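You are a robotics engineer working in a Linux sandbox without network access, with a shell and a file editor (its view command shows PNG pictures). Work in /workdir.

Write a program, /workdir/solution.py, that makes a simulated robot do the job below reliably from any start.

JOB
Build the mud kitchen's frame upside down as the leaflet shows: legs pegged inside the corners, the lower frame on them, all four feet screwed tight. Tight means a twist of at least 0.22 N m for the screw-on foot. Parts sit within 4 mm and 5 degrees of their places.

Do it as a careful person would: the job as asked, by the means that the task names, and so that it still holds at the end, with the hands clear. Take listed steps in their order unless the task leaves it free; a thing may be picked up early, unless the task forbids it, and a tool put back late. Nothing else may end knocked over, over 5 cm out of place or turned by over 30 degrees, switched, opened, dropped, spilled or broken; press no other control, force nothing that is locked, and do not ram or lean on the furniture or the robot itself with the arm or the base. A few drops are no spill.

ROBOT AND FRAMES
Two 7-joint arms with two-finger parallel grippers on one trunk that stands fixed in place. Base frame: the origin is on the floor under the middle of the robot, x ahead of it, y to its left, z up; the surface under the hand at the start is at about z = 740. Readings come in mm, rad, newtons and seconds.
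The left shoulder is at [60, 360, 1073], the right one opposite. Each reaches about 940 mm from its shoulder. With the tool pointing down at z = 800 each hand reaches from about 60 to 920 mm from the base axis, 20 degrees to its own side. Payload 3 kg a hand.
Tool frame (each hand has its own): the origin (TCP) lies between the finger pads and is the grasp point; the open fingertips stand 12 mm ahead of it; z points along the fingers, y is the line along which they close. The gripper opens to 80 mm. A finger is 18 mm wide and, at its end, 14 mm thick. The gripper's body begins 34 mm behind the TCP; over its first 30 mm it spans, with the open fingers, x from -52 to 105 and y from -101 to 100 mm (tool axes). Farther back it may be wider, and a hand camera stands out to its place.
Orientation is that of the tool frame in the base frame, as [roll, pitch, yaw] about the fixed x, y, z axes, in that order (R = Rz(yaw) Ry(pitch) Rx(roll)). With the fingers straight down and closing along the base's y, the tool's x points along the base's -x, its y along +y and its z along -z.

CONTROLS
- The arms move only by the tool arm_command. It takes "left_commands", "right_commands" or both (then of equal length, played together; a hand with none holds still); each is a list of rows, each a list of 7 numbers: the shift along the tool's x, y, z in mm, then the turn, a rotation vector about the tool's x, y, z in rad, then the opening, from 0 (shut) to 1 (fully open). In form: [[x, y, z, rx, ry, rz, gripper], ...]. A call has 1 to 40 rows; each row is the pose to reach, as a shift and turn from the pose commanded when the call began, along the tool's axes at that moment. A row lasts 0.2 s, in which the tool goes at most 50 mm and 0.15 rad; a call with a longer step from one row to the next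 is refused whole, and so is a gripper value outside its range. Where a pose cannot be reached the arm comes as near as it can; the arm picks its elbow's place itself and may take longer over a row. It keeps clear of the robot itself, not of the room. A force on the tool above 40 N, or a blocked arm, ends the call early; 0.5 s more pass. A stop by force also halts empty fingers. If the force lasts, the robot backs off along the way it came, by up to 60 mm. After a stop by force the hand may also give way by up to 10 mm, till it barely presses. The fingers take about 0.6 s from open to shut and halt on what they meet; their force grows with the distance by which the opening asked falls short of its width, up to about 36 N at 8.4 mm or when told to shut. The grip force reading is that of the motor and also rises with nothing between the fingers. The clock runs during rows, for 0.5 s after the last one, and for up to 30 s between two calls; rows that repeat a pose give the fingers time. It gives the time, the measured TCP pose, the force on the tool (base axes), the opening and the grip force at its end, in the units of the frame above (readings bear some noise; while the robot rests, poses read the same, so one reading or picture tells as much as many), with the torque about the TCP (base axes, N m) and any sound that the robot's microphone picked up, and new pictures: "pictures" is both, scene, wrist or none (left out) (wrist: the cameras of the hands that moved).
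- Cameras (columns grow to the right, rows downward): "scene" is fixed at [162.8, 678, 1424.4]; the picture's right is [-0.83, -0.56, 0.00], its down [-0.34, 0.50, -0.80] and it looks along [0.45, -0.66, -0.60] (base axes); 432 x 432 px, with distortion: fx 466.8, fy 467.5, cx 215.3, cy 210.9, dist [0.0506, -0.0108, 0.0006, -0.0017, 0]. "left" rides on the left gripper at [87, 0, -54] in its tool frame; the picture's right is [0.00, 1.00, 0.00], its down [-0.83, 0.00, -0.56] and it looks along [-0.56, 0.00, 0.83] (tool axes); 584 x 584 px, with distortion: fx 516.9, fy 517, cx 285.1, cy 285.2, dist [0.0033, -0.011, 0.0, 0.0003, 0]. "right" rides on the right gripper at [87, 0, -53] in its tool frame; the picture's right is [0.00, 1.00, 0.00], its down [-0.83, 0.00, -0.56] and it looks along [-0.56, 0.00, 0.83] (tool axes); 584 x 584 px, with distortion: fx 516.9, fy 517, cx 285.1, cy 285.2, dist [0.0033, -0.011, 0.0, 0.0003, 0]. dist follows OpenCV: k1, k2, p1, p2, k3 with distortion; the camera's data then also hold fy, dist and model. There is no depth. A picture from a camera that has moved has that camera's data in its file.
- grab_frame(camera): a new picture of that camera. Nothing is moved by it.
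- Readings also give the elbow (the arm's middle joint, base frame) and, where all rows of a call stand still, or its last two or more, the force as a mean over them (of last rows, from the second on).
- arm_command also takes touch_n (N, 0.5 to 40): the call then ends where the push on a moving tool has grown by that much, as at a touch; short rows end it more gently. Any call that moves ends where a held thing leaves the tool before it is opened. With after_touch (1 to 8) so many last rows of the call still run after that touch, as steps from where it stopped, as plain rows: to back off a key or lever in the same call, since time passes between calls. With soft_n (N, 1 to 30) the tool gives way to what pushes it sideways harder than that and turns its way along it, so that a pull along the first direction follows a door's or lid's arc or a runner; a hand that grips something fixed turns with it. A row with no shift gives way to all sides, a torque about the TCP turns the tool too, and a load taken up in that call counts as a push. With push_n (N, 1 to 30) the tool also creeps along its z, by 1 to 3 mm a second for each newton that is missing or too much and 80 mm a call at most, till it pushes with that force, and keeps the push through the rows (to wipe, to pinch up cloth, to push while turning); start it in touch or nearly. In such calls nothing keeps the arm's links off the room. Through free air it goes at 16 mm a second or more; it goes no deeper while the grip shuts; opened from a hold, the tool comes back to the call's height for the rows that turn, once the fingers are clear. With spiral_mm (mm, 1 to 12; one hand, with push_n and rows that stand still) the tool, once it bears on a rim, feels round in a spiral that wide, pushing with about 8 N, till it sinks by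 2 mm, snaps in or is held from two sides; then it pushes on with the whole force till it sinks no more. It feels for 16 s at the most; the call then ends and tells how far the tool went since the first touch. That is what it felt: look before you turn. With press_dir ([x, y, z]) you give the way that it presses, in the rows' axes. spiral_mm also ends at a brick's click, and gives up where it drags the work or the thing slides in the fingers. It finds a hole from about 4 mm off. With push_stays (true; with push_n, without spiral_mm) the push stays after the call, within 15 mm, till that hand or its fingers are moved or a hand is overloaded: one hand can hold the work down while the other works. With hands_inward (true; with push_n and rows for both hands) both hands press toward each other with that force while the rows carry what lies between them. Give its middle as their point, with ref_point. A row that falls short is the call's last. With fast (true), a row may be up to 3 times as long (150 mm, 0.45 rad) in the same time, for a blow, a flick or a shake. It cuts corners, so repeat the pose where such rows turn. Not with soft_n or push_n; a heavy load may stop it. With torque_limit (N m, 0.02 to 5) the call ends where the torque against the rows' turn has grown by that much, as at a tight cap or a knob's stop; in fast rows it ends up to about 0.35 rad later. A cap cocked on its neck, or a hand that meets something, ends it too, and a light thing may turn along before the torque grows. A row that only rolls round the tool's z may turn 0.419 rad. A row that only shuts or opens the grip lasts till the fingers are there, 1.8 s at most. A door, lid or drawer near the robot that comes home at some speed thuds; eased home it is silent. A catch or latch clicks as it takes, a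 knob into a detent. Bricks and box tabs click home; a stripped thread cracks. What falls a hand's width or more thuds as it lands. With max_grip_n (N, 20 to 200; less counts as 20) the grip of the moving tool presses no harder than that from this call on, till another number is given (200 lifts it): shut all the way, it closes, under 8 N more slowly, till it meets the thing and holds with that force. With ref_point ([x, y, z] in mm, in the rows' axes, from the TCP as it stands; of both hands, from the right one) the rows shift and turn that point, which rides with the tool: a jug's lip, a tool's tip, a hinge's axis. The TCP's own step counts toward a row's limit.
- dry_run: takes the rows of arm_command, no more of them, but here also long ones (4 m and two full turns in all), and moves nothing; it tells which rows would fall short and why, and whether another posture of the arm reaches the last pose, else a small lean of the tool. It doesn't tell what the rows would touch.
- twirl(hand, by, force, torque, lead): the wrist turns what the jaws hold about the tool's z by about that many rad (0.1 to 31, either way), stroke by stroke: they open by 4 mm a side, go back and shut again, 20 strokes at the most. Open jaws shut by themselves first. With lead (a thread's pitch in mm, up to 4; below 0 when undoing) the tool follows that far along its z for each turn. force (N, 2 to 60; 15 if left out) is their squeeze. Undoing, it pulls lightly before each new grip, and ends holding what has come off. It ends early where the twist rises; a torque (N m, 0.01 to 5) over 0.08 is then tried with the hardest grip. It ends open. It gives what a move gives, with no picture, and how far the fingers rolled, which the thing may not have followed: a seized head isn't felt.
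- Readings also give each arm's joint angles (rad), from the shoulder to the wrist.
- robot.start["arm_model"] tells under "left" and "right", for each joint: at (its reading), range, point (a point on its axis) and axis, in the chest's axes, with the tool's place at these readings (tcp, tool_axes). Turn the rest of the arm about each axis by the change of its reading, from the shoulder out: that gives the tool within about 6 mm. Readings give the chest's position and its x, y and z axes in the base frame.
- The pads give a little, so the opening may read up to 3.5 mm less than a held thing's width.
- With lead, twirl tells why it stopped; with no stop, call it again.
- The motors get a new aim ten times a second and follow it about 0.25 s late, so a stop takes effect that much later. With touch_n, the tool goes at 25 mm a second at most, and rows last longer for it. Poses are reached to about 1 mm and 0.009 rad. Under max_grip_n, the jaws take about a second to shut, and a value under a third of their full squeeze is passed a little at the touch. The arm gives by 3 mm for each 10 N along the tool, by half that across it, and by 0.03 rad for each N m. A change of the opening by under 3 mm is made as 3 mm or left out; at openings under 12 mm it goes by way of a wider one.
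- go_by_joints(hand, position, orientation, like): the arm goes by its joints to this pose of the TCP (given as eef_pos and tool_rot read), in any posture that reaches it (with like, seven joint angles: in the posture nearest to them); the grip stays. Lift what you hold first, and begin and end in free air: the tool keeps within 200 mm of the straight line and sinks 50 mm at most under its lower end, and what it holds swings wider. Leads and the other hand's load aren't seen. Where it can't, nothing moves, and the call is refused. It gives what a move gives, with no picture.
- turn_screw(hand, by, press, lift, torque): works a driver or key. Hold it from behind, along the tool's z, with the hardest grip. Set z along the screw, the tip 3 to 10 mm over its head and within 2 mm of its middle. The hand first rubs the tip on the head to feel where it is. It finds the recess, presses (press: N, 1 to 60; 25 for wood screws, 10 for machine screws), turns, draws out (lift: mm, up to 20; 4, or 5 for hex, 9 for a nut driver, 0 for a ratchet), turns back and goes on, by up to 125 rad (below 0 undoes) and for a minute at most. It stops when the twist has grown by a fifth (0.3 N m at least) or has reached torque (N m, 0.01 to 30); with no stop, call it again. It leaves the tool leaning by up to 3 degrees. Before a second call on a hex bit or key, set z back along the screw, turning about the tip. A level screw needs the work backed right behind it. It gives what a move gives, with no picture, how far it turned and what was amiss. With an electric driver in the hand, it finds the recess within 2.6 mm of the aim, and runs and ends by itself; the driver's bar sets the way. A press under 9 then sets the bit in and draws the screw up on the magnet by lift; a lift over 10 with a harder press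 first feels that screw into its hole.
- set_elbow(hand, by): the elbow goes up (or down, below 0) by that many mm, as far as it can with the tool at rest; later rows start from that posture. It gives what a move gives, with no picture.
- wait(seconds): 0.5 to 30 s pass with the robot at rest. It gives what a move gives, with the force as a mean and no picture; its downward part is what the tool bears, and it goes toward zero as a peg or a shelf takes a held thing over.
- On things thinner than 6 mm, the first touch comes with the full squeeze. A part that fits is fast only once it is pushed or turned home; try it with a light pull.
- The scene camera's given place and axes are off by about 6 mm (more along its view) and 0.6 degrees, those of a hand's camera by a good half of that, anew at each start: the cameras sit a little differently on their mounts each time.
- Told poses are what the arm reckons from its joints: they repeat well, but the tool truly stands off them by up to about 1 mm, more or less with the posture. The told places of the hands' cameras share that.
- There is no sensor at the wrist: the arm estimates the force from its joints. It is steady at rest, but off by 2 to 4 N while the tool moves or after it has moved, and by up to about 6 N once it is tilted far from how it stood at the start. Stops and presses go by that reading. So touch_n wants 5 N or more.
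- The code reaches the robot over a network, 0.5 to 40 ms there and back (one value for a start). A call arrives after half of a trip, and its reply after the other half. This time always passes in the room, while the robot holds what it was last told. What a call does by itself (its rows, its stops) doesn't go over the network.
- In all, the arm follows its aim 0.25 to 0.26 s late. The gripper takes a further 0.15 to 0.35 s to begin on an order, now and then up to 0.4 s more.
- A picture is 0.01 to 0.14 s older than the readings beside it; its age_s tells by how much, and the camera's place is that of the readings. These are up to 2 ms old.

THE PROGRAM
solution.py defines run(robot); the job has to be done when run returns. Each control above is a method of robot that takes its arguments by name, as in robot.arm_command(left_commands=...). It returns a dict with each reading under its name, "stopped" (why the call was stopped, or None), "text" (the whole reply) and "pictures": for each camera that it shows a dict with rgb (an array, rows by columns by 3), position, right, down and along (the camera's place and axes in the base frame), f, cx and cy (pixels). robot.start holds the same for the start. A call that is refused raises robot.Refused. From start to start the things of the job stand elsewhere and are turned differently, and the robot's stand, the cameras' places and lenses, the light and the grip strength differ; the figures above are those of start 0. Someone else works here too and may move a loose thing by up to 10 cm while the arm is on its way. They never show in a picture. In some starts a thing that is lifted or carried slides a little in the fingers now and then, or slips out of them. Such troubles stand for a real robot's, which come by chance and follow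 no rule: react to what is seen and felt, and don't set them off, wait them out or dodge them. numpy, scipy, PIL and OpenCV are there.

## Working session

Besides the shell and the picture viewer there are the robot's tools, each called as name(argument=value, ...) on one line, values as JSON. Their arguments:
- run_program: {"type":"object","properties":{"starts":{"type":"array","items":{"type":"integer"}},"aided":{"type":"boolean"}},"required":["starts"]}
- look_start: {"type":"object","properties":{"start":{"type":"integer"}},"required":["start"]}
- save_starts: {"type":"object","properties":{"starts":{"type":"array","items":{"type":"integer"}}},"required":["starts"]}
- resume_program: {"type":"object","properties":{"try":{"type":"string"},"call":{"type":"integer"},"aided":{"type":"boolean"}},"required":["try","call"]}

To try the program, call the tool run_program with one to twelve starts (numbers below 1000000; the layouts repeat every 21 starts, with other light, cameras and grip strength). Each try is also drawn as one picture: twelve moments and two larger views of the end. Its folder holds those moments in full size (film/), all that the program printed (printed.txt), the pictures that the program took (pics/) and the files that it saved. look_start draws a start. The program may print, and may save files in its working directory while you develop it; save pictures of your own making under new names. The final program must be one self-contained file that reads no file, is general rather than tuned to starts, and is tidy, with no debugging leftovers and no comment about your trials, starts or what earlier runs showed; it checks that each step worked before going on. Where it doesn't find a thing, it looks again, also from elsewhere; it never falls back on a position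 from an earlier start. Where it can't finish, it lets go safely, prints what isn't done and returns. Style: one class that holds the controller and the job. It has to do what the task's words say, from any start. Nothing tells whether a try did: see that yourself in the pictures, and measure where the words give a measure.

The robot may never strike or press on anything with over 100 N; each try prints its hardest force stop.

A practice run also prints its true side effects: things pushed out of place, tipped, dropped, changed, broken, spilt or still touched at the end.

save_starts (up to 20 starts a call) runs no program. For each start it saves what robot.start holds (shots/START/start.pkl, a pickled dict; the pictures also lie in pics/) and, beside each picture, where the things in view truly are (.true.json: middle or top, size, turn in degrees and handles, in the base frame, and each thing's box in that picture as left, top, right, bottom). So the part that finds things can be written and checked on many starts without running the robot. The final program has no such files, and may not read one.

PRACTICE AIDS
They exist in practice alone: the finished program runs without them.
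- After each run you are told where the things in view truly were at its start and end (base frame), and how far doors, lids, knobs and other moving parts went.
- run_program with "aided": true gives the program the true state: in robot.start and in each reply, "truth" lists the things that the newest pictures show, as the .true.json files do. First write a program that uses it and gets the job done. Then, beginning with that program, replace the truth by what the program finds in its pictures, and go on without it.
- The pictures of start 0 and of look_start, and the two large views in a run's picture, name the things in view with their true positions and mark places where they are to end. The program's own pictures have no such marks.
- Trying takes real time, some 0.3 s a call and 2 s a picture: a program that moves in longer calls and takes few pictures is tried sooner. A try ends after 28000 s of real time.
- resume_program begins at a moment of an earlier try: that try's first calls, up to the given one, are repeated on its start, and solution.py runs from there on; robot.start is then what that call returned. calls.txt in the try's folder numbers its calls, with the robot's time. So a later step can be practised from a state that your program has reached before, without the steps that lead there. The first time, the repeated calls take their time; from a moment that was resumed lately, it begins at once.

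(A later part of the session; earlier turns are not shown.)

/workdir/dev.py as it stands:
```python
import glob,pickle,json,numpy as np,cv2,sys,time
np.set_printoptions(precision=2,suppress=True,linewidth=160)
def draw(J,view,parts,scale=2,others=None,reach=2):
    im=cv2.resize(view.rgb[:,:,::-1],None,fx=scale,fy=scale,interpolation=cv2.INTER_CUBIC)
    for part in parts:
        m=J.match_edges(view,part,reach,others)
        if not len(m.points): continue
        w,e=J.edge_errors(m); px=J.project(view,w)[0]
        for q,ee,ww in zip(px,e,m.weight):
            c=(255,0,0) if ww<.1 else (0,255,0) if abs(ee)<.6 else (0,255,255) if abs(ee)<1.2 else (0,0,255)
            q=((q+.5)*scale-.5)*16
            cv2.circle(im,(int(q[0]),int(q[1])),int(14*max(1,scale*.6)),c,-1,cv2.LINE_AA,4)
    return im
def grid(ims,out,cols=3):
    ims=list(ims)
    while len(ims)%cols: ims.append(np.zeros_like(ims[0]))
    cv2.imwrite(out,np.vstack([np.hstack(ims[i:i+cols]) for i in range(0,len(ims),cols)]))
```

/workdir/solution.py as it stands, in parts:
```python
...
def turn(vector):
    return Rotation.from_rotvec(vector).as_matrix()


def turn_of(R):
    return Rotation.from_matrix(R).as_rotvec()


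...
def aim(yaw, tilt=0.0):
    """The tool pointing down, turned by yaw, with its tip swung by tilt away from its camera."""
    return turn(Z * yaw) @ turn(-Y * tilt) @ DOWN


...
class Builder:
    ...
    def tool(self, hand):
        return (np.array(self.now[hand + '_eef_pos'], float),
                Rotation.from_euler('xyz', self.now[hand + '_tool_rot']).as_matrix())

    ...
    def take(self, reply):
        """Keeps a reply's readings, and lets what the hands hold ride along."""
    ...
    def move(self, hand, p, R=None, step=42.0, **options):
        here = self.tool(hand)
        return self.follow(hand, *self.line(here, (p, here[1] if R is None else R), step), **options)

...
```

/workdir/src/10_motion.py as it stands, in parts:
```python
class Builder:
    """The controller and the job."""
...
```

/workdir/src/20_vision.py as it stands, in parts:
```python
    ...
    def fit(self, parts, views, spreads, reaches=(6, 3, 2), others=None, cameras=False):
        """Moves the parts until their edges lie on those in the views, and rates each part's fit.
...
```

```bash
cd /workdir; cut -c1-330 runs/005_start0/printed.txt
```

```text
   #1 2s arm_c l n5 p[696.5, 97.0, 1000.5] F[-0.7, -0.8, 0.5] T[0.2, 0.21, 0.0] w52.1   
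True
leg [-0.58 -1.28 -0.01] 0.8191489361702128 154 [0.15 0.13 0.1  0.   0.   0.01]
   #3 3s arm_c l n2 p[696.8, 96.6, 954.7] F[1.5, -0.4, 0.1] T[0.16, 0.53, -0.06] w52.1   
   #4 4s arm_c l n3 p[696.5, 95.9, 908.5] F[0.5, 0.7, 0.2] T[0.13, 0.19, 0.05] w52.1   
   #5 5s arm_c l n1 p[696.6, 96.0, 908.3] F[0.5, 0.4, 0.2] T[0.11, 0.21, 0.04] w29.7   
   #6 6s arm_c l n3 p[696.9, 96.2, 948.4] F[-0.4, -0.3, -1.0] T[0.23, 0.22, 0.15] w29.7   
in hand before [  0.38  -0.05 168.11] [ 0.  0. -0.]
in hand [  0.68   1.51 168.42] [-0.55  0.25  0.13] 0.9152542372881356 108 [0.14 0.14 0.19 0.05 0.09 0.42]
   #8 9s arm_c l n12 p[746.5, -9.8, 999.7] F[0.3, 1.0, -0.8] T[0.0, 0.25, -0.14] w29.7   
True
   #9 10s arm_c l n1 p[745.2, -9.5, 978.9] F[0.0, 0.6, 0.3] T[-0.14, 0.3, -0.11] w29.7   
frame [-0.32 -0.76  0.05] 0.8940397350993378 135
in hand [  0.23   1.77 168.41] [ 0.12 -0.05 -0.13] 0.9067796610169492 107 [0.14 0.3  0.2  0.14 0.05 0.44]
ERR [-0.25 -0.18  4.67] 0.3598265904912121 [-0.02  0.22 57.3 ]
   #11 10s arm_c l n1 p[744.8, -9.9, 976.6] F[0.4, 0.5, 0.5] T[0.16, 0.19, -0.01] w29.7   
 told after [-0.77  0.53  2.37] -0.15374616355517104 [ 0.27 -0.18 57.29]
frame [-0.03 -0.28 -0.48] 0.8581560283687943 121
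in hand [  0.16   1.72 168.22] [ 0.01 -0.06 -0.06] 0.9152542372881356 108 [0.13 0.19 0.18 0.1  0.04 0.44]
ERR [-0.95  0.61  3.03] -0.10711596925107325 [ 0.21 -0.16 57.3 ]
   #13 11s arm_c l n1 p[745.1, -9.7, 976.7] F[0.2, 0.6, 0.8] T[0.14, 0.33, 0.01] w29.7   
 told after [0.58 0.09 3.14] -0.10832226386858637 [-0.36  0.13 57.29]
frame [-0.06  0.04 -0.01] 0.7972972972972973 118
in hand [ -0.11   1.62 168.21] [-0.03 -0.1  -0.05] 0.8813559322033898 104 [0.14 0.29 0.19 0.14 0.04 0.44]
ERR [0.93 0.18 3.03] -0.1102955531973635 [-0.5   0.1  57.29]
   #15 12s arm_c l n1 p[744.8, -10.4, 976.3] F[-1.2, 0.1, 0.8] T[0.08, 0.21, 0.01] w29.7   
 told after [-0.79  0.61  2.63] -0.10959314312964204 [ 0.3  -0.19 57.29]
frame [ 0.37  0.59 -0.09] 0.8698630136986302 127
in hand [  0.2    1.77 168.27] [-0.02  0.13  0.04] 0.940677966101695 111 [0.14 0.22 0.19 0.11 0.04 0.47]
ERR [-0.66  0.2   2.62] -0.11750428015017302 [ 0.41 -0.21 57.29]
   #17 13s arm_c l n1 p[744.3, -10.6, 977.0] F[0.7, -0.9, -0.8] T[0.22, 0.28, -0.21] w29.7   
 told after [ 1.63 -1.35  3.32] -0.11912468395677298 [-0.33  0.14 57.29]
   #18 15s arm_c l n7 p[744.6, -10.4, 964.9] F[0.2, 0.3, -1.6] T[0.07, 0.27, 0.15] w29.7 {'touch_n': 6}  
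 told after [ 1.48 -1.02 -8.78]
   #19 17s arm_c l n10 p[744.9, -10.9, 918.6] F[1.1, 0.1, 3.8] T[0.1, 0.36, -0.07] w29.7 {'touch_n': 10}  
 told after [ 1.66 -0.48 -1.09]
   #20 19s arm_c l n1 p[744.9, -10.8, 918.7] F[1.6, 0.1, 0.4] T[0.01, 0.32, -0.08] w49.6   
   #21 20s arm_c l n2 p[744.7, -10.2, 985.5] F[-0.2, -0.1, -0.7] T[-0.11, 0.21, -0.2] w49.6   
 seen [ 1.73 -0.16 -1.02] 0.08381822622627996 [-0.12  0.08 57.3 ]
   #23 25s arm_c l n21 p[542.8, 366.8, 1001.2] F[0.0, -1.0, -0.5] T[0.19, 0.0, -0.15] w52.6   
True
leg [-1.04  0.33 -0.01] 0.8125 143 [0.13 0.15 0.1  0.   0.   0.01]
   #25 26s arm_c l n2 p[542.7, 367.5, 955.6] F[0.0, 0.3, 1.3] T[0.08, 0.28, -0.09] w52.6   
   #26 27s arm_c l n3 p[543.2, 366.8, 907.2] F[0.0, 0.1, 0.4] T[0.14, 0.32, 0.04] w52.6   
   #27 28s arm_c l n1 p[543.2, 366.8, 907.2] F[0.1, 0.1, 0.4] T[0.12, 0.33, 0.06] w29.7   
   #28 29s arm_c l n3 p[543.8, 367.3, 947.5] F[0.0, 0.2, -0.8] T[0.06, 0.37, -0.23] w29.7   
in hand before [ -0.65  -0.65 167.11] [-0.  0.  0.]
in hand [ -0.55  -0.78 167.49] [ 0.32  0.28 -0.2 ] 0.9423076923076923 98 [0.18 0.18 0.22 0.1  0.06 0.6 ]
   #30 33s arm_c l n13 p[568.0, -43.4, 995.1] F[1.4, -0.9, -0.4] T[0.25, 0.33, -0.07] w29.7   
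True
   #31 33s arm_c l n1 p[570.2, -42.3, 976.3] F[-1.0, 0.2, -0.8] T[0.08, 0.19, -0.08] w29.7   
frame [0.75 0.42 0.05] 0.6666666666666666 82
in hand [ -0.16  -1.82 167.08] [ 0.19 -0.02  0.11] 0.8461538461538461 88 [0.18 0.21 0.22 0.07 0.1  0.57]
ERR [ 0.07 -1.16  5.08] 0.027613088844672843 [ 0.16  0.12 57.3 ]
   #33 34s arm_c l n1 p[570.7, -42.1, 973.6] F[-0.6, 0.2, -0.1] T[0.25, 0.2, 0.0] w29.7   
 told after [ 1.47 -0.12  2.38] 0.14025770020382275 [-0.36 -0.06 57.29]
frame [-1.57 -0.34  0.59] 0.992 124
in hand [  0.02  -0.99 166.68] [-0.26 -0.13 -0.17] 0.8173076923076923 85 [0.18 0.17 0.22 0.06 0.1  0.54]
ERR [0.64 1.29 2.33] 0.34394546952933935 [-0.09 -0.12 57.3 ]
   #35 35s arm_c l n1 p[570.0, -41.2, 974.2] F[0.4, -0.3, -0.7] T[0.25, 0.26, -0.02] w29.7   
 told after [-0.7   0.77  2.93] -0.2857351007205721 [ 0.03 -0.12 57.3 ]
   #36 37s arm_c l n7 p[569.8, -41.3, 962.8] F[-0.9, 0.3, -0.2] T[0.33, 0.07, 0.06] w29.7 {'touch_n': 6}  
 told after [-0.63  0.55 -8.47]
   #37 39s arm_c l n10 p[569.9, -41.2, 917.1] F[-1.1, 1.0, 7.0] T[0.27, 0.2, -0.17] w29.7 {'touch_n': 10}  
 told after [-0.68  0.46 -0.18]
   #38 41s arm_c l n1 p[569.8, -41.2, 917.0] F[-0.8, -0.1, 0.7] T[0.18, 0.09, -0.17] w49.8   
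   #39 42s arm_c l n2 p[569.5, -41.5, 983.2] F[-0.4, 0.9, -0.1] T[-0.03, 0.23, -0.16] w49.8   
 seen [ 0.08  2.15 -0.66] 0.5987815460647032 [ 0.04 -0.31 57.29]
   #41 46s arm_c l n12 p[449.6, 398.6, 1101.4] F[-1.2, -0.3, 0.5] T[-0.02, 0.19, 0.02] w49.8   
   #42 48s arm_c r n9 p[781.5, -468.3, 1001.0] F[-0.2, 0.3, -0.4] T[0.01, -0.01, -0.04] w52.1   
True
leg [0.49 1.32 0.01] 0.8181818181818182 144 [0.21 0.17 0.1  0.   0.   0.01]
   #44 49s arm_c r n2 p[782.6, -466.8, 953.9] F[-0.8, 1.2, 0.0] T[-0.06, -0.11, 0.03] w52.1   
   #45 50s arm_c r n3 p[782.7, -467.4, 909.1] F[-1.3, 0.5, 0.0] T[0.02, -0.23, 0.1] w52.1   
   #46 52s arm_c r n1 p[782.2, -467.6, 909.1] F[0.0, 0.5, -0.1] T[0.01, -0.12, 0.11] w29.7   
   #47 53s arm_c r n3 p[781.5, -467.7, 948.4] F[0.4, 0.3, -1.7] T[-0.02, 0.07, -0.07] w29.7   
in hand before [ -0.9    0.57 168.89] [-0. -0. -0.]
in hand [  0.22   0.35 169.4 ] [-0.18 -0.09  0.49] 0.9298245614035088 106 [0.15 0.14 0.14 0.06 0.08 0.36]
   #49 55s arm_c r n8 p[799.6, -299.9, 998.5] F[-0.2, -0.5, -2.0] T[0.02, -0.1, 0.13] w29.7   
True
   #50 56s arm_c r n1 p[798.9, -300.6, 977.6] F[0.1, 0.3, -0.6] T[-0.06, -0.07, 0.08] w29.7   
frame [ 0.06 -0.52  0.01] 0.19718309859154928 14
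in hand [  0.32  -0.18 170.35] [ 0.15  0.12 -0.3 ] 0.8508771929824561 97 [0.32 0.19 0.19 0.06 0.16 0.46]
ERR [-0.17  1.7   3.8 ] 0.32250545580209783 [-0.27 -0.09 57.3 ]
   #52 57s arm_c r n1 p[797.8, -302.4, 976.3] F[1.1, 0.8, -0.3] T[-0.07, 0.06, -0.01] w29.7   
 told after [1.42 0.14 2.5 ] 0.32274507379107675 [-0.27 -0.03 57.3 ]
frame [ 1.86 -1.27  0.13] 0.8125 52
in hand [ -1.19  -0.23 170.37] [ 0.07 -0.44  0.05] 0.7807017543859649 89 [0.47 0.18 0.19 0.06 0.23 0.47]
ERR [ 0.5  -0.99  2.33] -0.12710676659399262 [-0.34 -0.46 57.29]
   #54 58s arm_c r n1 p[799.7, -302.5, 977.1] F[-0.1, -0.1, -0.8] T[-0.05, 0.05, -0.01] w29.7   
 told after [-0.11  0.17  3.12] -0.12833965573040582 [ 0.01 -0.23 57.3 ]
   #55 59s arm_c r n7 p[800.2, -301.9, 974.8] F[0.4, 0.1, -0.4] T[-0.12, 0.11, -0.02] w29.7 {'touch_n': 6} stopped in row 5 (right hand): the force on the tool changed by as much as was asked; the commanded pose now lies on the row's line, as far along as the tool got {'stopped in row 5 (right hand)': "the force on the tool chan
 told after [-0.61  0.77  0.82]
   #57 76s arm_c r n5 p[800.2, -303.1, 973.9] F[1.7, 2.8, 5.7] T[0.27, -0.08, -0.02] w29.7 {'push_n': 8, 'spiral_mm': 3}  {'the right tool went since the first touch': [0.1, -1.3, -0.7]}
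 told after [-1.32  1.73 -0.06]
   #58 77s arm_c r n12 p[799.7, -304.0, 974.4] F[1.0, 0.7, 0.6] T[0.01, 0.16, 0.08] w29.7 {'touch_n': 10} stopped in row 3 (right hand): the force on the tool changed by as much as was asked; the commanded pose now lies on the row's line, as far along as the tool got {'stopped in row 3 (right hand)': "the force on the tool chang
 told after [ 0.18  0.76 54.43]
   #59 78s arm_c r n1 p[798.5, -304.7, 973.5] F[0.3, 0.4, 0.5] T[-0.07, 0.23, 0.07] w49.6   
   #60 79s arm_c r n2 p[799.0, -304.8, 1043.6] F[0.7, 0.5, -1.0] T[-0.05, 0.14, -0.01] w49.6   
 seen [-0.71  2.93 54.37] -1.0893292817454687 [ 0.86 -0.44 57.29]
   #62 82s arm_c r n9 p[509.6, -526.6, 1000.5] F[-0.8, 1.6, 0.3] T[-0.05, -0.05, 0.03] w52.6   
True
leg [-0.24  0.8  -0.02] 0.8031914893617021 151 [0.16 0.14 0.1  0.   0.   0.01]
   #64 83s arm_c r n2 p[511.2, -526.9, 955.0] F[1.0, 0.1, -0.4] T[-0.09, 0.08, 0.04] w52.6   
   #65 84s arm_c r n3 p[510.1, -526.6, 908.4] F[0.6, 0.1, 0.9] T[0.06, -0.09, 0.03] w52.6   
   #66 85s arm_c r n1 p[510.2, -526.6, 908.1] F[0.0, -0.1, 0.3] T[0.11, -0.09, 0.05] w29.7   
   #67 86s arm_c r n3 p[510.1, -526.7, 947.7] F[-0.1, 0.6, -1.8] T[-0.21, -0.04, 0.12] w29.7   
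in hand before [ -0.82  -0.31 168.11] [ 0. -0. -0.]
in hand [ -0.35  -0.42 168.92] [0.   0.19 0.05] 0.8888888888888888 112 [0.15 0.14 0.15 0.05 0.1  0.39]
   #69 90s arm_c r n16 p[624.1, -334.8, 999.5] F[0.0, 0.5, 0.0] T[0.05, 0.03, 0.12] w29.7   
True
   #70 90s arm_c r n1 p[623.2, -334.6, 976.4] F[-0.5, -0.4, 0.6] T[0.16, -0.08, 0.22] w29.7   
frame [-0.97  0.32 -0.01] 0.676056338028169 48
in hand [  1.89  -0.76 168.3 ] [ 0.2   0.09 -0.31] 0.8951612903225806 111 [0.14 0.16 0.19 0.08 0.05 0.4 ]
ERR [-1.81 -0.44  4.48] 0.10972723091138192 [ 0.11  0.23 57.3 ]
   #72 91s arm_c r n1 p[624.1, -335.7, 974.6] F[-0.9, 0.6, -0.4] T[0.0, -0.17, 0.15] w29.7   
 told after [-0.73 -0.12  2.68] 0.10967537627977658 [ 0.17  0.35 57.29]
frame [0.86 0.48 0.35] 0.7714285714285715 54
in hand [  1.97  -0.55 168.37] [-0.03  0.1  -0.05] 0.8951612903225806 111 [0.15 0.16 0.19 0.08 0.05 0.41]
ERR [-0.23 -0.51  2.12] 0.29178752473076075 [ 0.32  0.32 57.29]
   #74 92s arm_c r n1 p[623.9, -335.7, 975.5] F[-0.3, 0.3, -0.9] T[0.04, -0.26, 0.12] w29.7   
 told after [ 1.08 -0.16  3.  ] -0.22347101038702613 [-0.13  0.14 57.3 ]
   #75 94s arm_c r n7 p[623.3, -335.0, 973.8] F[0.6, 0.6, 0.1] T[0.03, -0.11, 0.14] w29.7 {'touch_n': 6} stopped in row 4 (right hand): the force on the tool changed by as much as was asked; the commanded pose now lies on the row's line, as far along as the tool got {'stopped in row 4 (right hand)': "the force on the tool change
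 told after [ 0.28 -0.62  1.31]
   #77 110s arm_c r n5 p[624.1, -336.4, 973.4] F[-0.5, 2.0, 6.0] T[0.44, 0.33, 0.1] w29.7 {'push_n': 8, 'spiral_mm': 3}  {'the right tool went since the first touch': [0.5, -1.7, -0.5]}
 told after [0.63 1.08 0.92]
   #78 112s arm_c r n12 p[624.6, -337.4, 973.3] F[0.0, 0.2, 0.4] T[0.13, 0.07, 0.13] w29.7 {'touch_n': 10} stopped in row 3 (right hand): the force on the tool changed by as much as was asked; the commanded pose now lies on the row's line, as far along as the tool got {'stopped in row 3 (right hand)': "the force on the tool chan
 told after [ 2.72  1.07 54.81]
   #79 113s arm_c r n1 p[623.9, -337.9, 973.3] F[0.5, 1.5, -0.4] T[0.0, 0.12, 0.12] w49.6   
   #80 114s arm_c r n2 p[623.3, -337.7, 1043.3] F[0.2, -0.1, -0.3] T[0.12, 0.26, 0.09] w49.6   
 seen [ 2.14  1.35 55.31] -0.2988616856751043 [ 0.17 -0.23 57.3 ]
STATE legs call 81
```

```bash
cd /workdir; cat >> dev.py <<'E'
def load_src(): 
    return ''.join(open(f).read() for f in sorted(glob.glob('/workdir/src/*.py')))
def offline(start=0):
    return Builder(Record(start=pickle.load(open(f'/workdir/shots/{start}/start.pkl','rb'))))
def load_view(j,path):
    rec,parts,mount=pickle.load(open(path,'rb'))
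    v=Record(**rec); v.rgb=cv2.imdecode(v.rgb,1); v.image=cv2.GaussianBlur(v.rgb.astype(np.float32),(0,0),.6)
    j.parts=[Record(**p) for p in parts]; j.mount=mount
    return v
E
cat > tmp/t5.py <<'E'
exec(open('dev.py').read()); exec(load_src())
j=offline(); ims=[]
for n,l in ((16,1),(34,7),(53,3),(73,5)):
    v=load_view(j,f'runs/005_start0/v{n:04d}.pkl'); leg=j.parts[l]; fr=j.parts[0]
    j.fit([fr],[v],[[2,2,.5,.002,.002,.02]],reaches=(4,2,2));j.fit([leg],[v],[[2,2,2,.02,.02,.02]],reaches=(8,4,2))
    ims.append(draw(j,v,[leg,fr],1.5))
grid(ims,'tmp/a.png',2)
E
python3 tmp/t5.py
```

```text
(no output)
```

View /workdir/tmp/a.png

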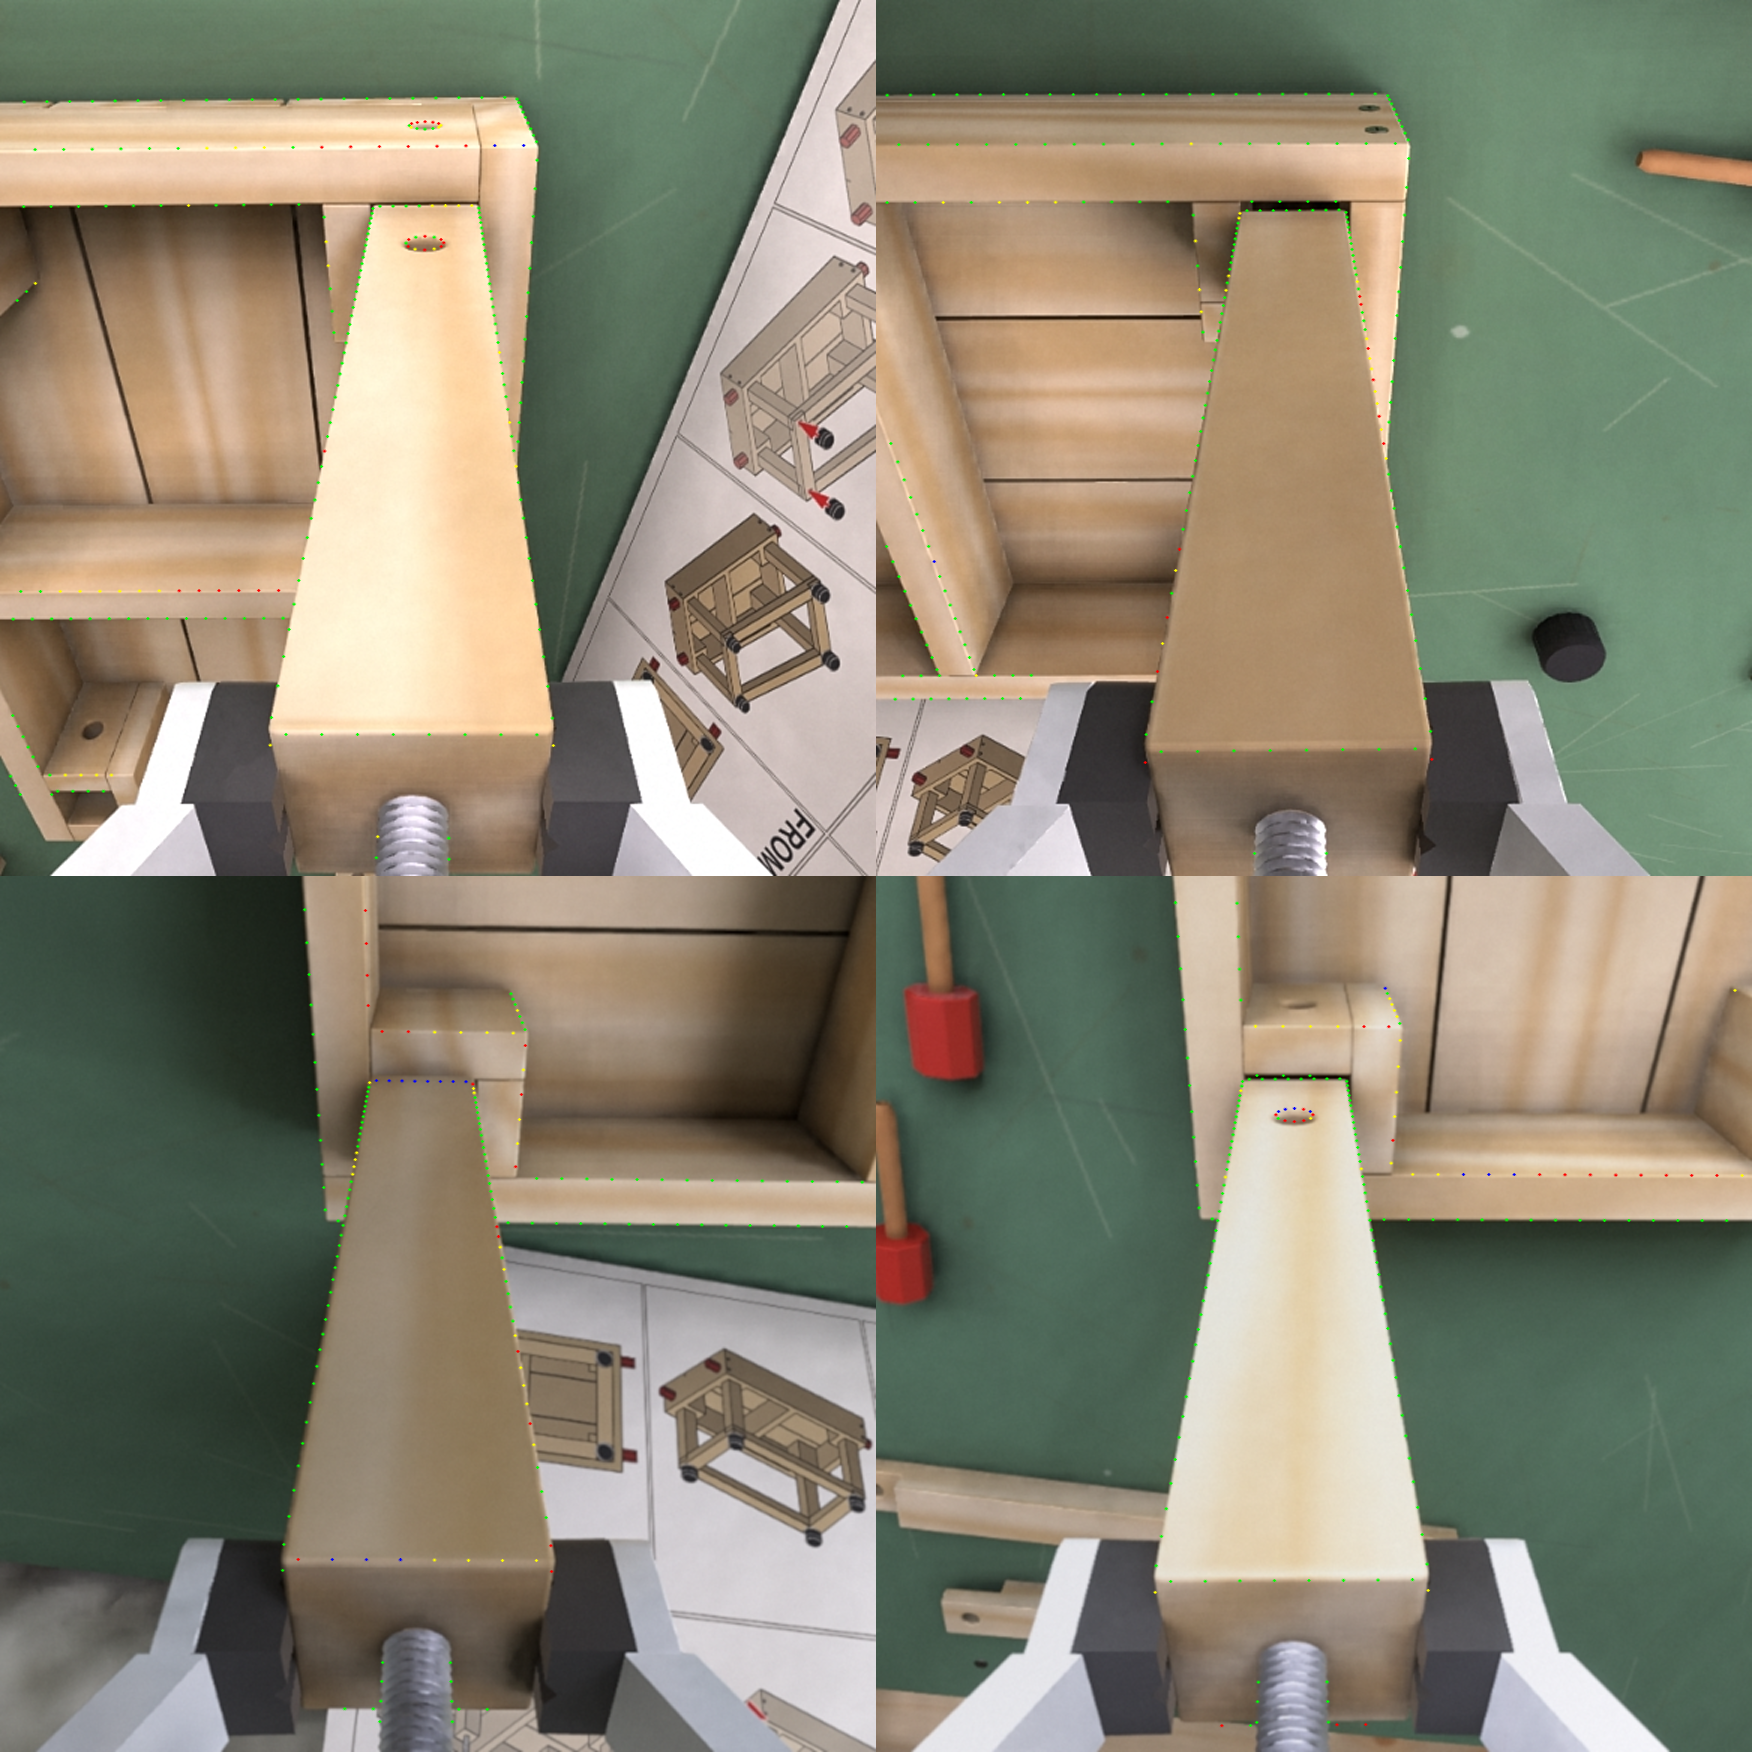

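```bash
cd /workdir; cat > ex4.py <<'E'
def run(robot):
    b=Builder(robot); h='right'
    b.move(h,np.array([600,-250,1050.]),aim(.5))
    p0,R0=b.tool(h); C=[p0.copy(),R0.copy()]
    def go(d,w=(0,0,0),n=1,hold=0,**k):
        d=np.array(d,float);w=np.array(w,float)
        rows=[[*(C[1].T@d*(i+1)/n),*(C[1].T@w*(i+1)/n),1] for i in range(n)]; rows+=[rows[-1]]*hold
        b.take(robot.arm_command(right_commands=[list(map(float,r)) for r in rows],**k))
        C[0]=C[0]+d; C[1]=turn(w)@C[1]
        p,R=b.tool(h); print(d,w*1000,n,hold,'e',p-C[0],(turn_of(R@C[1].T)*1000).round(0),np.array(b.now['right_joint angles'])*1000, b.now['right_contact_force'])
    for i in range(2): go([0,0,0])
    for i in range(4): go([.3,0,0])
    for i in range(3): go([-.3,0,0])
    for i in range(3): go([0,0,-3])
    for i in range(2): go([0,0,3])
    go([0,0,-10],n=5,hold=4); go([0,0,10],n=5,hold=4); go([0,0,-10],n=5,hold=4)
    for i in range(3): go([0,1,0])
    for i in range(3): go([0,-1,0])
    for i in range(3): go([0,0,0],[0,0,.003])
    for i in range(3): go([0,0,0],[0,0,-.003])
    for i in range(2): go([0,0,0],[.003,0,0])
    for i in range(2): go([0,0,0],[-.003,0,0])
    go([0,0,-10],n=5,touch_n=6);go([0,0,0])
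E
cat src/*.py devtail.py ex4.py > solution.py
```

```text
(no output)
```

run_program(starts=[0], aided=true)

```text
start 0: the program ran to its end; ended at 32 s after 36 calls; force stops 0; side effects: none; picture: runs/006_start0/film.png
truly, at the start (base frame, mm): upturned top frame middle [685.0, -171.0, 773.0], turned -80.0 degrees; pine leg middle [697.0, 98.0, 839.0], turned -18.0 degrees; red locking peg middle [474.0, 74.0, 751.0], turned -4.0 degrees; pine leg middle [781.0, -468.0, 839.0], turned -64.0 degrees; red locking peg middle [475.0, -414.0, 751.0], turned -15.0 degrees; pine leg middle [510.0, -527.0, 839.0], turned -164.0 degrees; red locking peg middle [499.0, -314.0, 751.0], turned -13.0 degrees; pine leg middle [545.0, 367.0, 839.0], turned -10.0 degrees; red locking peg middle [536.0, 115.0, 751.0], turned -11.0 degrees; long lower rail middle [639.0, 277.0, 749.0], turned 0.0 degrees; short lower rail middle [536.0, 217.0, 749.0], turned -176.0 degrees; long lower rail middle [594.0, -588.0, 749.0], turned 0.0 degrees; short lower rail middle [582.0, -675.0, 749.0], turned 2.0 degrees; screw-on foot middle [784.0, 143.0, 750.0], turned -59.0 degrees; screw-on foot middle [655.0, -490.0, 750.0], turned 143.0 degrees; screw-on foot middle [486.0, -231.0, 750.0], turned -150.0 degrees
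truly, at the end (base frame, mm): upturned top frame middle [685.0, -171.0, 773.0], turned -80.0 degrees; pine leg middle [697.0, 98.0, 839.0], turned -18.0 degrees; red locking peg middle [474.0, 74.0, 751.0], turned -4.0 degrees; pine leg middle [781.0, -468.0, 839.0], turned -64.0 degrees; red locking peg middle [475.0, -414.0, 751.0], turned -15.0 degrees; pine leg middle [510.0, -527.0, 839.0], turned -164.0 degrees; red locking peg middle [499.0, -314.0, 751.0], turned -13.0 degrees; pine leg middle [545.0, 367.0, 839.0], turned -10.0 degrees; red locking peg middle [536.0, 115.0, 751.0], turned -11.0 degrees; long lower rail middle [639.0, 277.0, 749.0], turned 0.0 degrees; short lower rail middle [536.0, 217.0, 749.0], turned -176.0 degrees; long lower rail middle [594.0, -588.0, 749.0], turned 0.0 degrees; short lower rail middle [582.0, -675.0, 749.0], turned 2.0 degrees; screw-on foot middle [784.0, 143.0, 750.0], turned -59.0 degrees; screw-on foot middle [655.0, -490.0, 750.0], turned 143.0 degrees; screw-on foot middle [486.0, -231.0, 750.0], turned -150.0 degrees
03.   44.   99. 2107.   -5.  990. -293.] [1.0, 0.3, -0.3]
[ 0.  0. 10.] [0. 0. 0.] 5 4 e [-0.9 -0.3 -0.1] [ 4. -3. -3.] [ 101.   33.   99. 2094.   -5. 1012. -293.] [0.9, 0.4, -0.3]
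[  0.   0. -10.] [0. 0. 0.] 5 4 e [-0.5 -0.3  0.5] [ 4. -3. -3.] [ 103.   44.   99. 2105.   -5.  990. -293.] [0.0, 0.0, -0.6]
[0. 1. 0.] [0. 0. 0.] 1 0 e [-0.1  0.   0.5] [ 4. -3. -3.] [ 103.   45.  101. 2103.   -7.  990. -290.] [-0.2, 1.2, 0.0]
[0. 1. 0.] [0. 0. 0.] 1 0 e [ 0.  -1.1  0.5] [ 4. -3. -3.] [ 103.   45.  101. 2103.   -7.  990. -290.] [-0.3, 0.9, 0.1]
[0. 1. 0.] [0. 0. 0.] 1 0 e [-0.2 -0.4  0.3] [ 4. -3. -3.] [ 105.   47.  103. 2103.   -7.  990. -286.] [-0.8, 0.5, 0.0]
[ 0. -1.  0.] [0. 0. 0.] 1 0 e [-0.4 -0.8  0.5] [ 3. -2. -1.] [ 103.   45.  101. 2105.   -5.  990. -290.] [-0.6, 1.1, 0.5]
[ 0. -1.  0.] [0. 0. 0.] 1 0 e [ 0.1 -0.6  0.8] [ 3. -3. -3.] [ 103.   47.  101. 2103.   -7.  990. -291.] [0.0, 1.0, 1.1]
[ 0. -1.  0.] [0. 0. 0.] 1 0 e [-0.8 -0.4  0.4] [ 3. -3. -3.] [ 103.   44.   99. 2107.   -5.  990. -293.] [0.3, 1.2, 0.7]
[0. 0. 0.] [0. 0. 3.] 1 0 e [-0.8 -0.3  0.4] [ 3. -3. -6.] [ 103.   44.   99. 2107.   -5.  990. -291.] [0.2, 1.3, 0.6]
[0. 0. 0.] [0. 0. 3.] 1 0 e [-0.5 -0.7  0.4] [ 4. -3.  0.] [ 101.   44.   99. 2105.   -5.  990. -302.] [1.1, -0.4, -0.3]
[0. 0. 0.] [0. 0. 3.] 1 0 e [-0.5 -0.6  0.5] [ 4. -3. -3.] [ 101.   44.   99. 2105.   -5.  990. -302.] [0.9, -0.5, -0.1]
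[0. 0. 0.] [ 0.  0. -3.] 1 0 e [-0.5 -0.6  0.5] [ 4. -3.  0.] [ 101.   44.   99. 2105.   -5.  990. -302.] [1.0, -0.2, 0.0]
[0. 0. 0.] [ 0.  0. -3.] 1 0 e [-0.5 -0.6  0.5] [ 4. -3.  3.] [ 101.   44.   99. 2105.   -5.  990. -302.] [0.8, -0.4, 0.1]
[0. 0. 0.] [ 0.  0. -3.] 1 0 e [-0.5 -0.6  0.5] [ 4. -3. -3.] [ 103.   44.   99. 2105.   -5.  990. -293.] [-0.1, -0.7, 0.7]
[0. 0. 0.] [3. 0. 0.] 1 0 e [-0.5 -0.6  0.5] [ 1. -3. -3.] [ 103.   44.   99. 2105.   -5.  990. -293.] [-0.2, -0.7, 0.5]
[0. 0. 0.] [3. 0. 0.] 1 0 e [-0.5 -0.6  0.5] [-2. -3. -3.] [ 103.   44.   99. 2105.   -5.  990. -293.] [-0.3, -0.7, 0.8]
[0. 0. 0.] [-3.  0.  0.] 1 0 e [-0.5 -0.6  0.5] [ 1. -3. -3.] [ 103.   44.   99. 2105.   -5.  990. -293.] [-0.2, -0.4, 0.5]
[0. 0. 0.] [-3.  0.  0.] 1 0 e [-0.5 -0.6  0.5] [ 4. -3. -3.] [ 103.   44.   99. 2105.   -5.  990. -293.] [-0.4, -0.6, 0.5]
[  0.   0. -10.] [0. 0. 0.] 5 0 e [-0.1 -0.5  0.1] [ 4. -3. -3.] [ 103.   58.   99. 2117.   -7.  965. -291.] [0.0, 0.2, 1.2]
[0. 0. 0.] [0. 0. 0.] 1 0 e [ 0.  -0.4  0.5] [ 4. -3. -3.] [ 103.   56.   99. 2117.   -7.  965. -291.] [-0.1, 0.3, 1.2]
```

```bash
cd /workdir; head -18 runs/006_start0/printed.txt
```

```text
[0. 0. 0.] [0. 0. 0.] 1 0 e [-0.3 -0.5 -0.1] [ 3. -2. -3.] [ 101.   30.   99. 2089.   -3. 1021. -295.] [-0.6, 0.8, -0.2]
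[0. 0. 0.] [0. 0. 0.] 1 0 e [-0.3 -0.5  0.1] [ 3. -2. -3.] [ 101.   30.   99. 2089.   -3. 1021. -293.] [-0.4, 0.8, -0.2]
[0.3 0.  0. ] [0. 0. 0.] 1 0 e [-0.6 -0.5  0. ] [ 3. -2. -3.] [ 101.   30.   99. 2089.   -3. 1021. -293.] [-0.4, 0.8, -0.3]
[0.3 0.  0. ] [0. 0. 0.] 1 0 e [-0.9 -0.5  0. ] [ 3. -2. -3.] [ 101.   30.   99. 2089.   -3. 1021. -293.] [-0.5, 0.9, -0.2]
[0.3 0.  0. ] [0. 0. 0.] 1 0 e [-0.7  0.1  0.1] [ 4. -3. -1.] [ 103.   33.   99. 2086.   -5. 1021. -293.] [-0.9, 1.7, 0.5]
[0.3 0.  0. ] [0. 0. 0.] 1 0 e [-0.3 -0.9  0.3] [ 4. -3. -3.] [ 101.   33.   99. 2084.   -5. 1021. -295.] [-0.3, 1.0, 0.9]
[-0.3  0.   0. ] [0. 0. 0.] 1 0 e [ 0.  -0.8  0.2] [ 4. -3. -3.] [ 101.   33.   99. 2084.   -5. 1021. -295.] [-0.6, 0.7, 1.0]
[-0.3  0.   0. ] [0. 0. 0.] 1 0 e [ 0.3 -0.8  0.3] [ 4. -3. -3.] [ 101.   33.   99. 2084.   -5. 1021. -295.] [-0.2, 1.1, 0.8]
[-0.3  0.   0. ] [0. 0. 0.] 1 0 e [-0.8 -0.4 -0.1] [ 4. -3. -3.] [ 101.   30.   99. 2091.   -3. 1019. -293.] [0.3, 1.2, 0.4]
[ 0.  0. -3.] [0. 0. 0.] 1 0 e [-1.  -0.4 -0.3] [ 4. -3. -3.] [ 103.   33.   99. 2094.   -5. 1012. -293.] [0.0, 0.7, 0.3]
[ 0.  0. -3.] [0. 0. 0.] 1 0 e [-0.9 -0.6  0.6] [ 4. -3. -3.] [ 103.   35.   99. 2098.   -5. 1007. -293.] [0.3, 0.5, -0.7]
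[ 0.  0. -3.] [0. 0. 0.] 1 0 e [-0.9 -0.3  0.3] [ 4. -3. -3.] [ 103.   38.   99. 2101.   -5.  998. -293.] [0.0, -0.1, 0.0]
[0. 0. 3.] [0. 0. 0.] 1 0 e [-0.9 -0.4  0.2] [ 4. -3. -3.] [ 103.   35.   99. 2098.   -5. 1007. -293.] [-0.2, 0.3, 0.2]
[0. 0. 3.] [0. 0. 0.] 1 0 e [-0.8 -0.6  0.5] [ 4. -3. -3.] [ 101.   31.   99. 2094.   -5. 1014. -293.] [0.6, 0.1, -0.1]
[  0.   0. -10.] [0. 0. 0.] 5 4 e [-0.7 -0.3  0.3] [ 4. -3. -3.] [ 103.   44.   99. 2107.   -5.  990. -293.] [1.0, 0.3, -0.3]
[ 0.  0. 10.] [0. 0. 0.] 5 4 e [-0.9 -0.3 -0.1] [ 4. -3. -3.] [ 101.   33.   99. 2094.   -5. 1012. -293.] [0.9, 0.4, -0.3]
[  0.   0. -10.] [0. 0. 0.] 5 4 e [-0.5 -0.3  0.5] [ 4. -3. -3.] [ 103.   44.   99. 2105.   -5.  990. -293.] [0.0, 0.0, -0.6]
[0. 1. 0.] [0. 0. 0.] 1 0 e [-0.1  0.   0.5] [ 4. -3. -3.] [ 103.   45.  101. 2103.   -7.  990. -290.] [-0.2, 1.2, 0.0]
```

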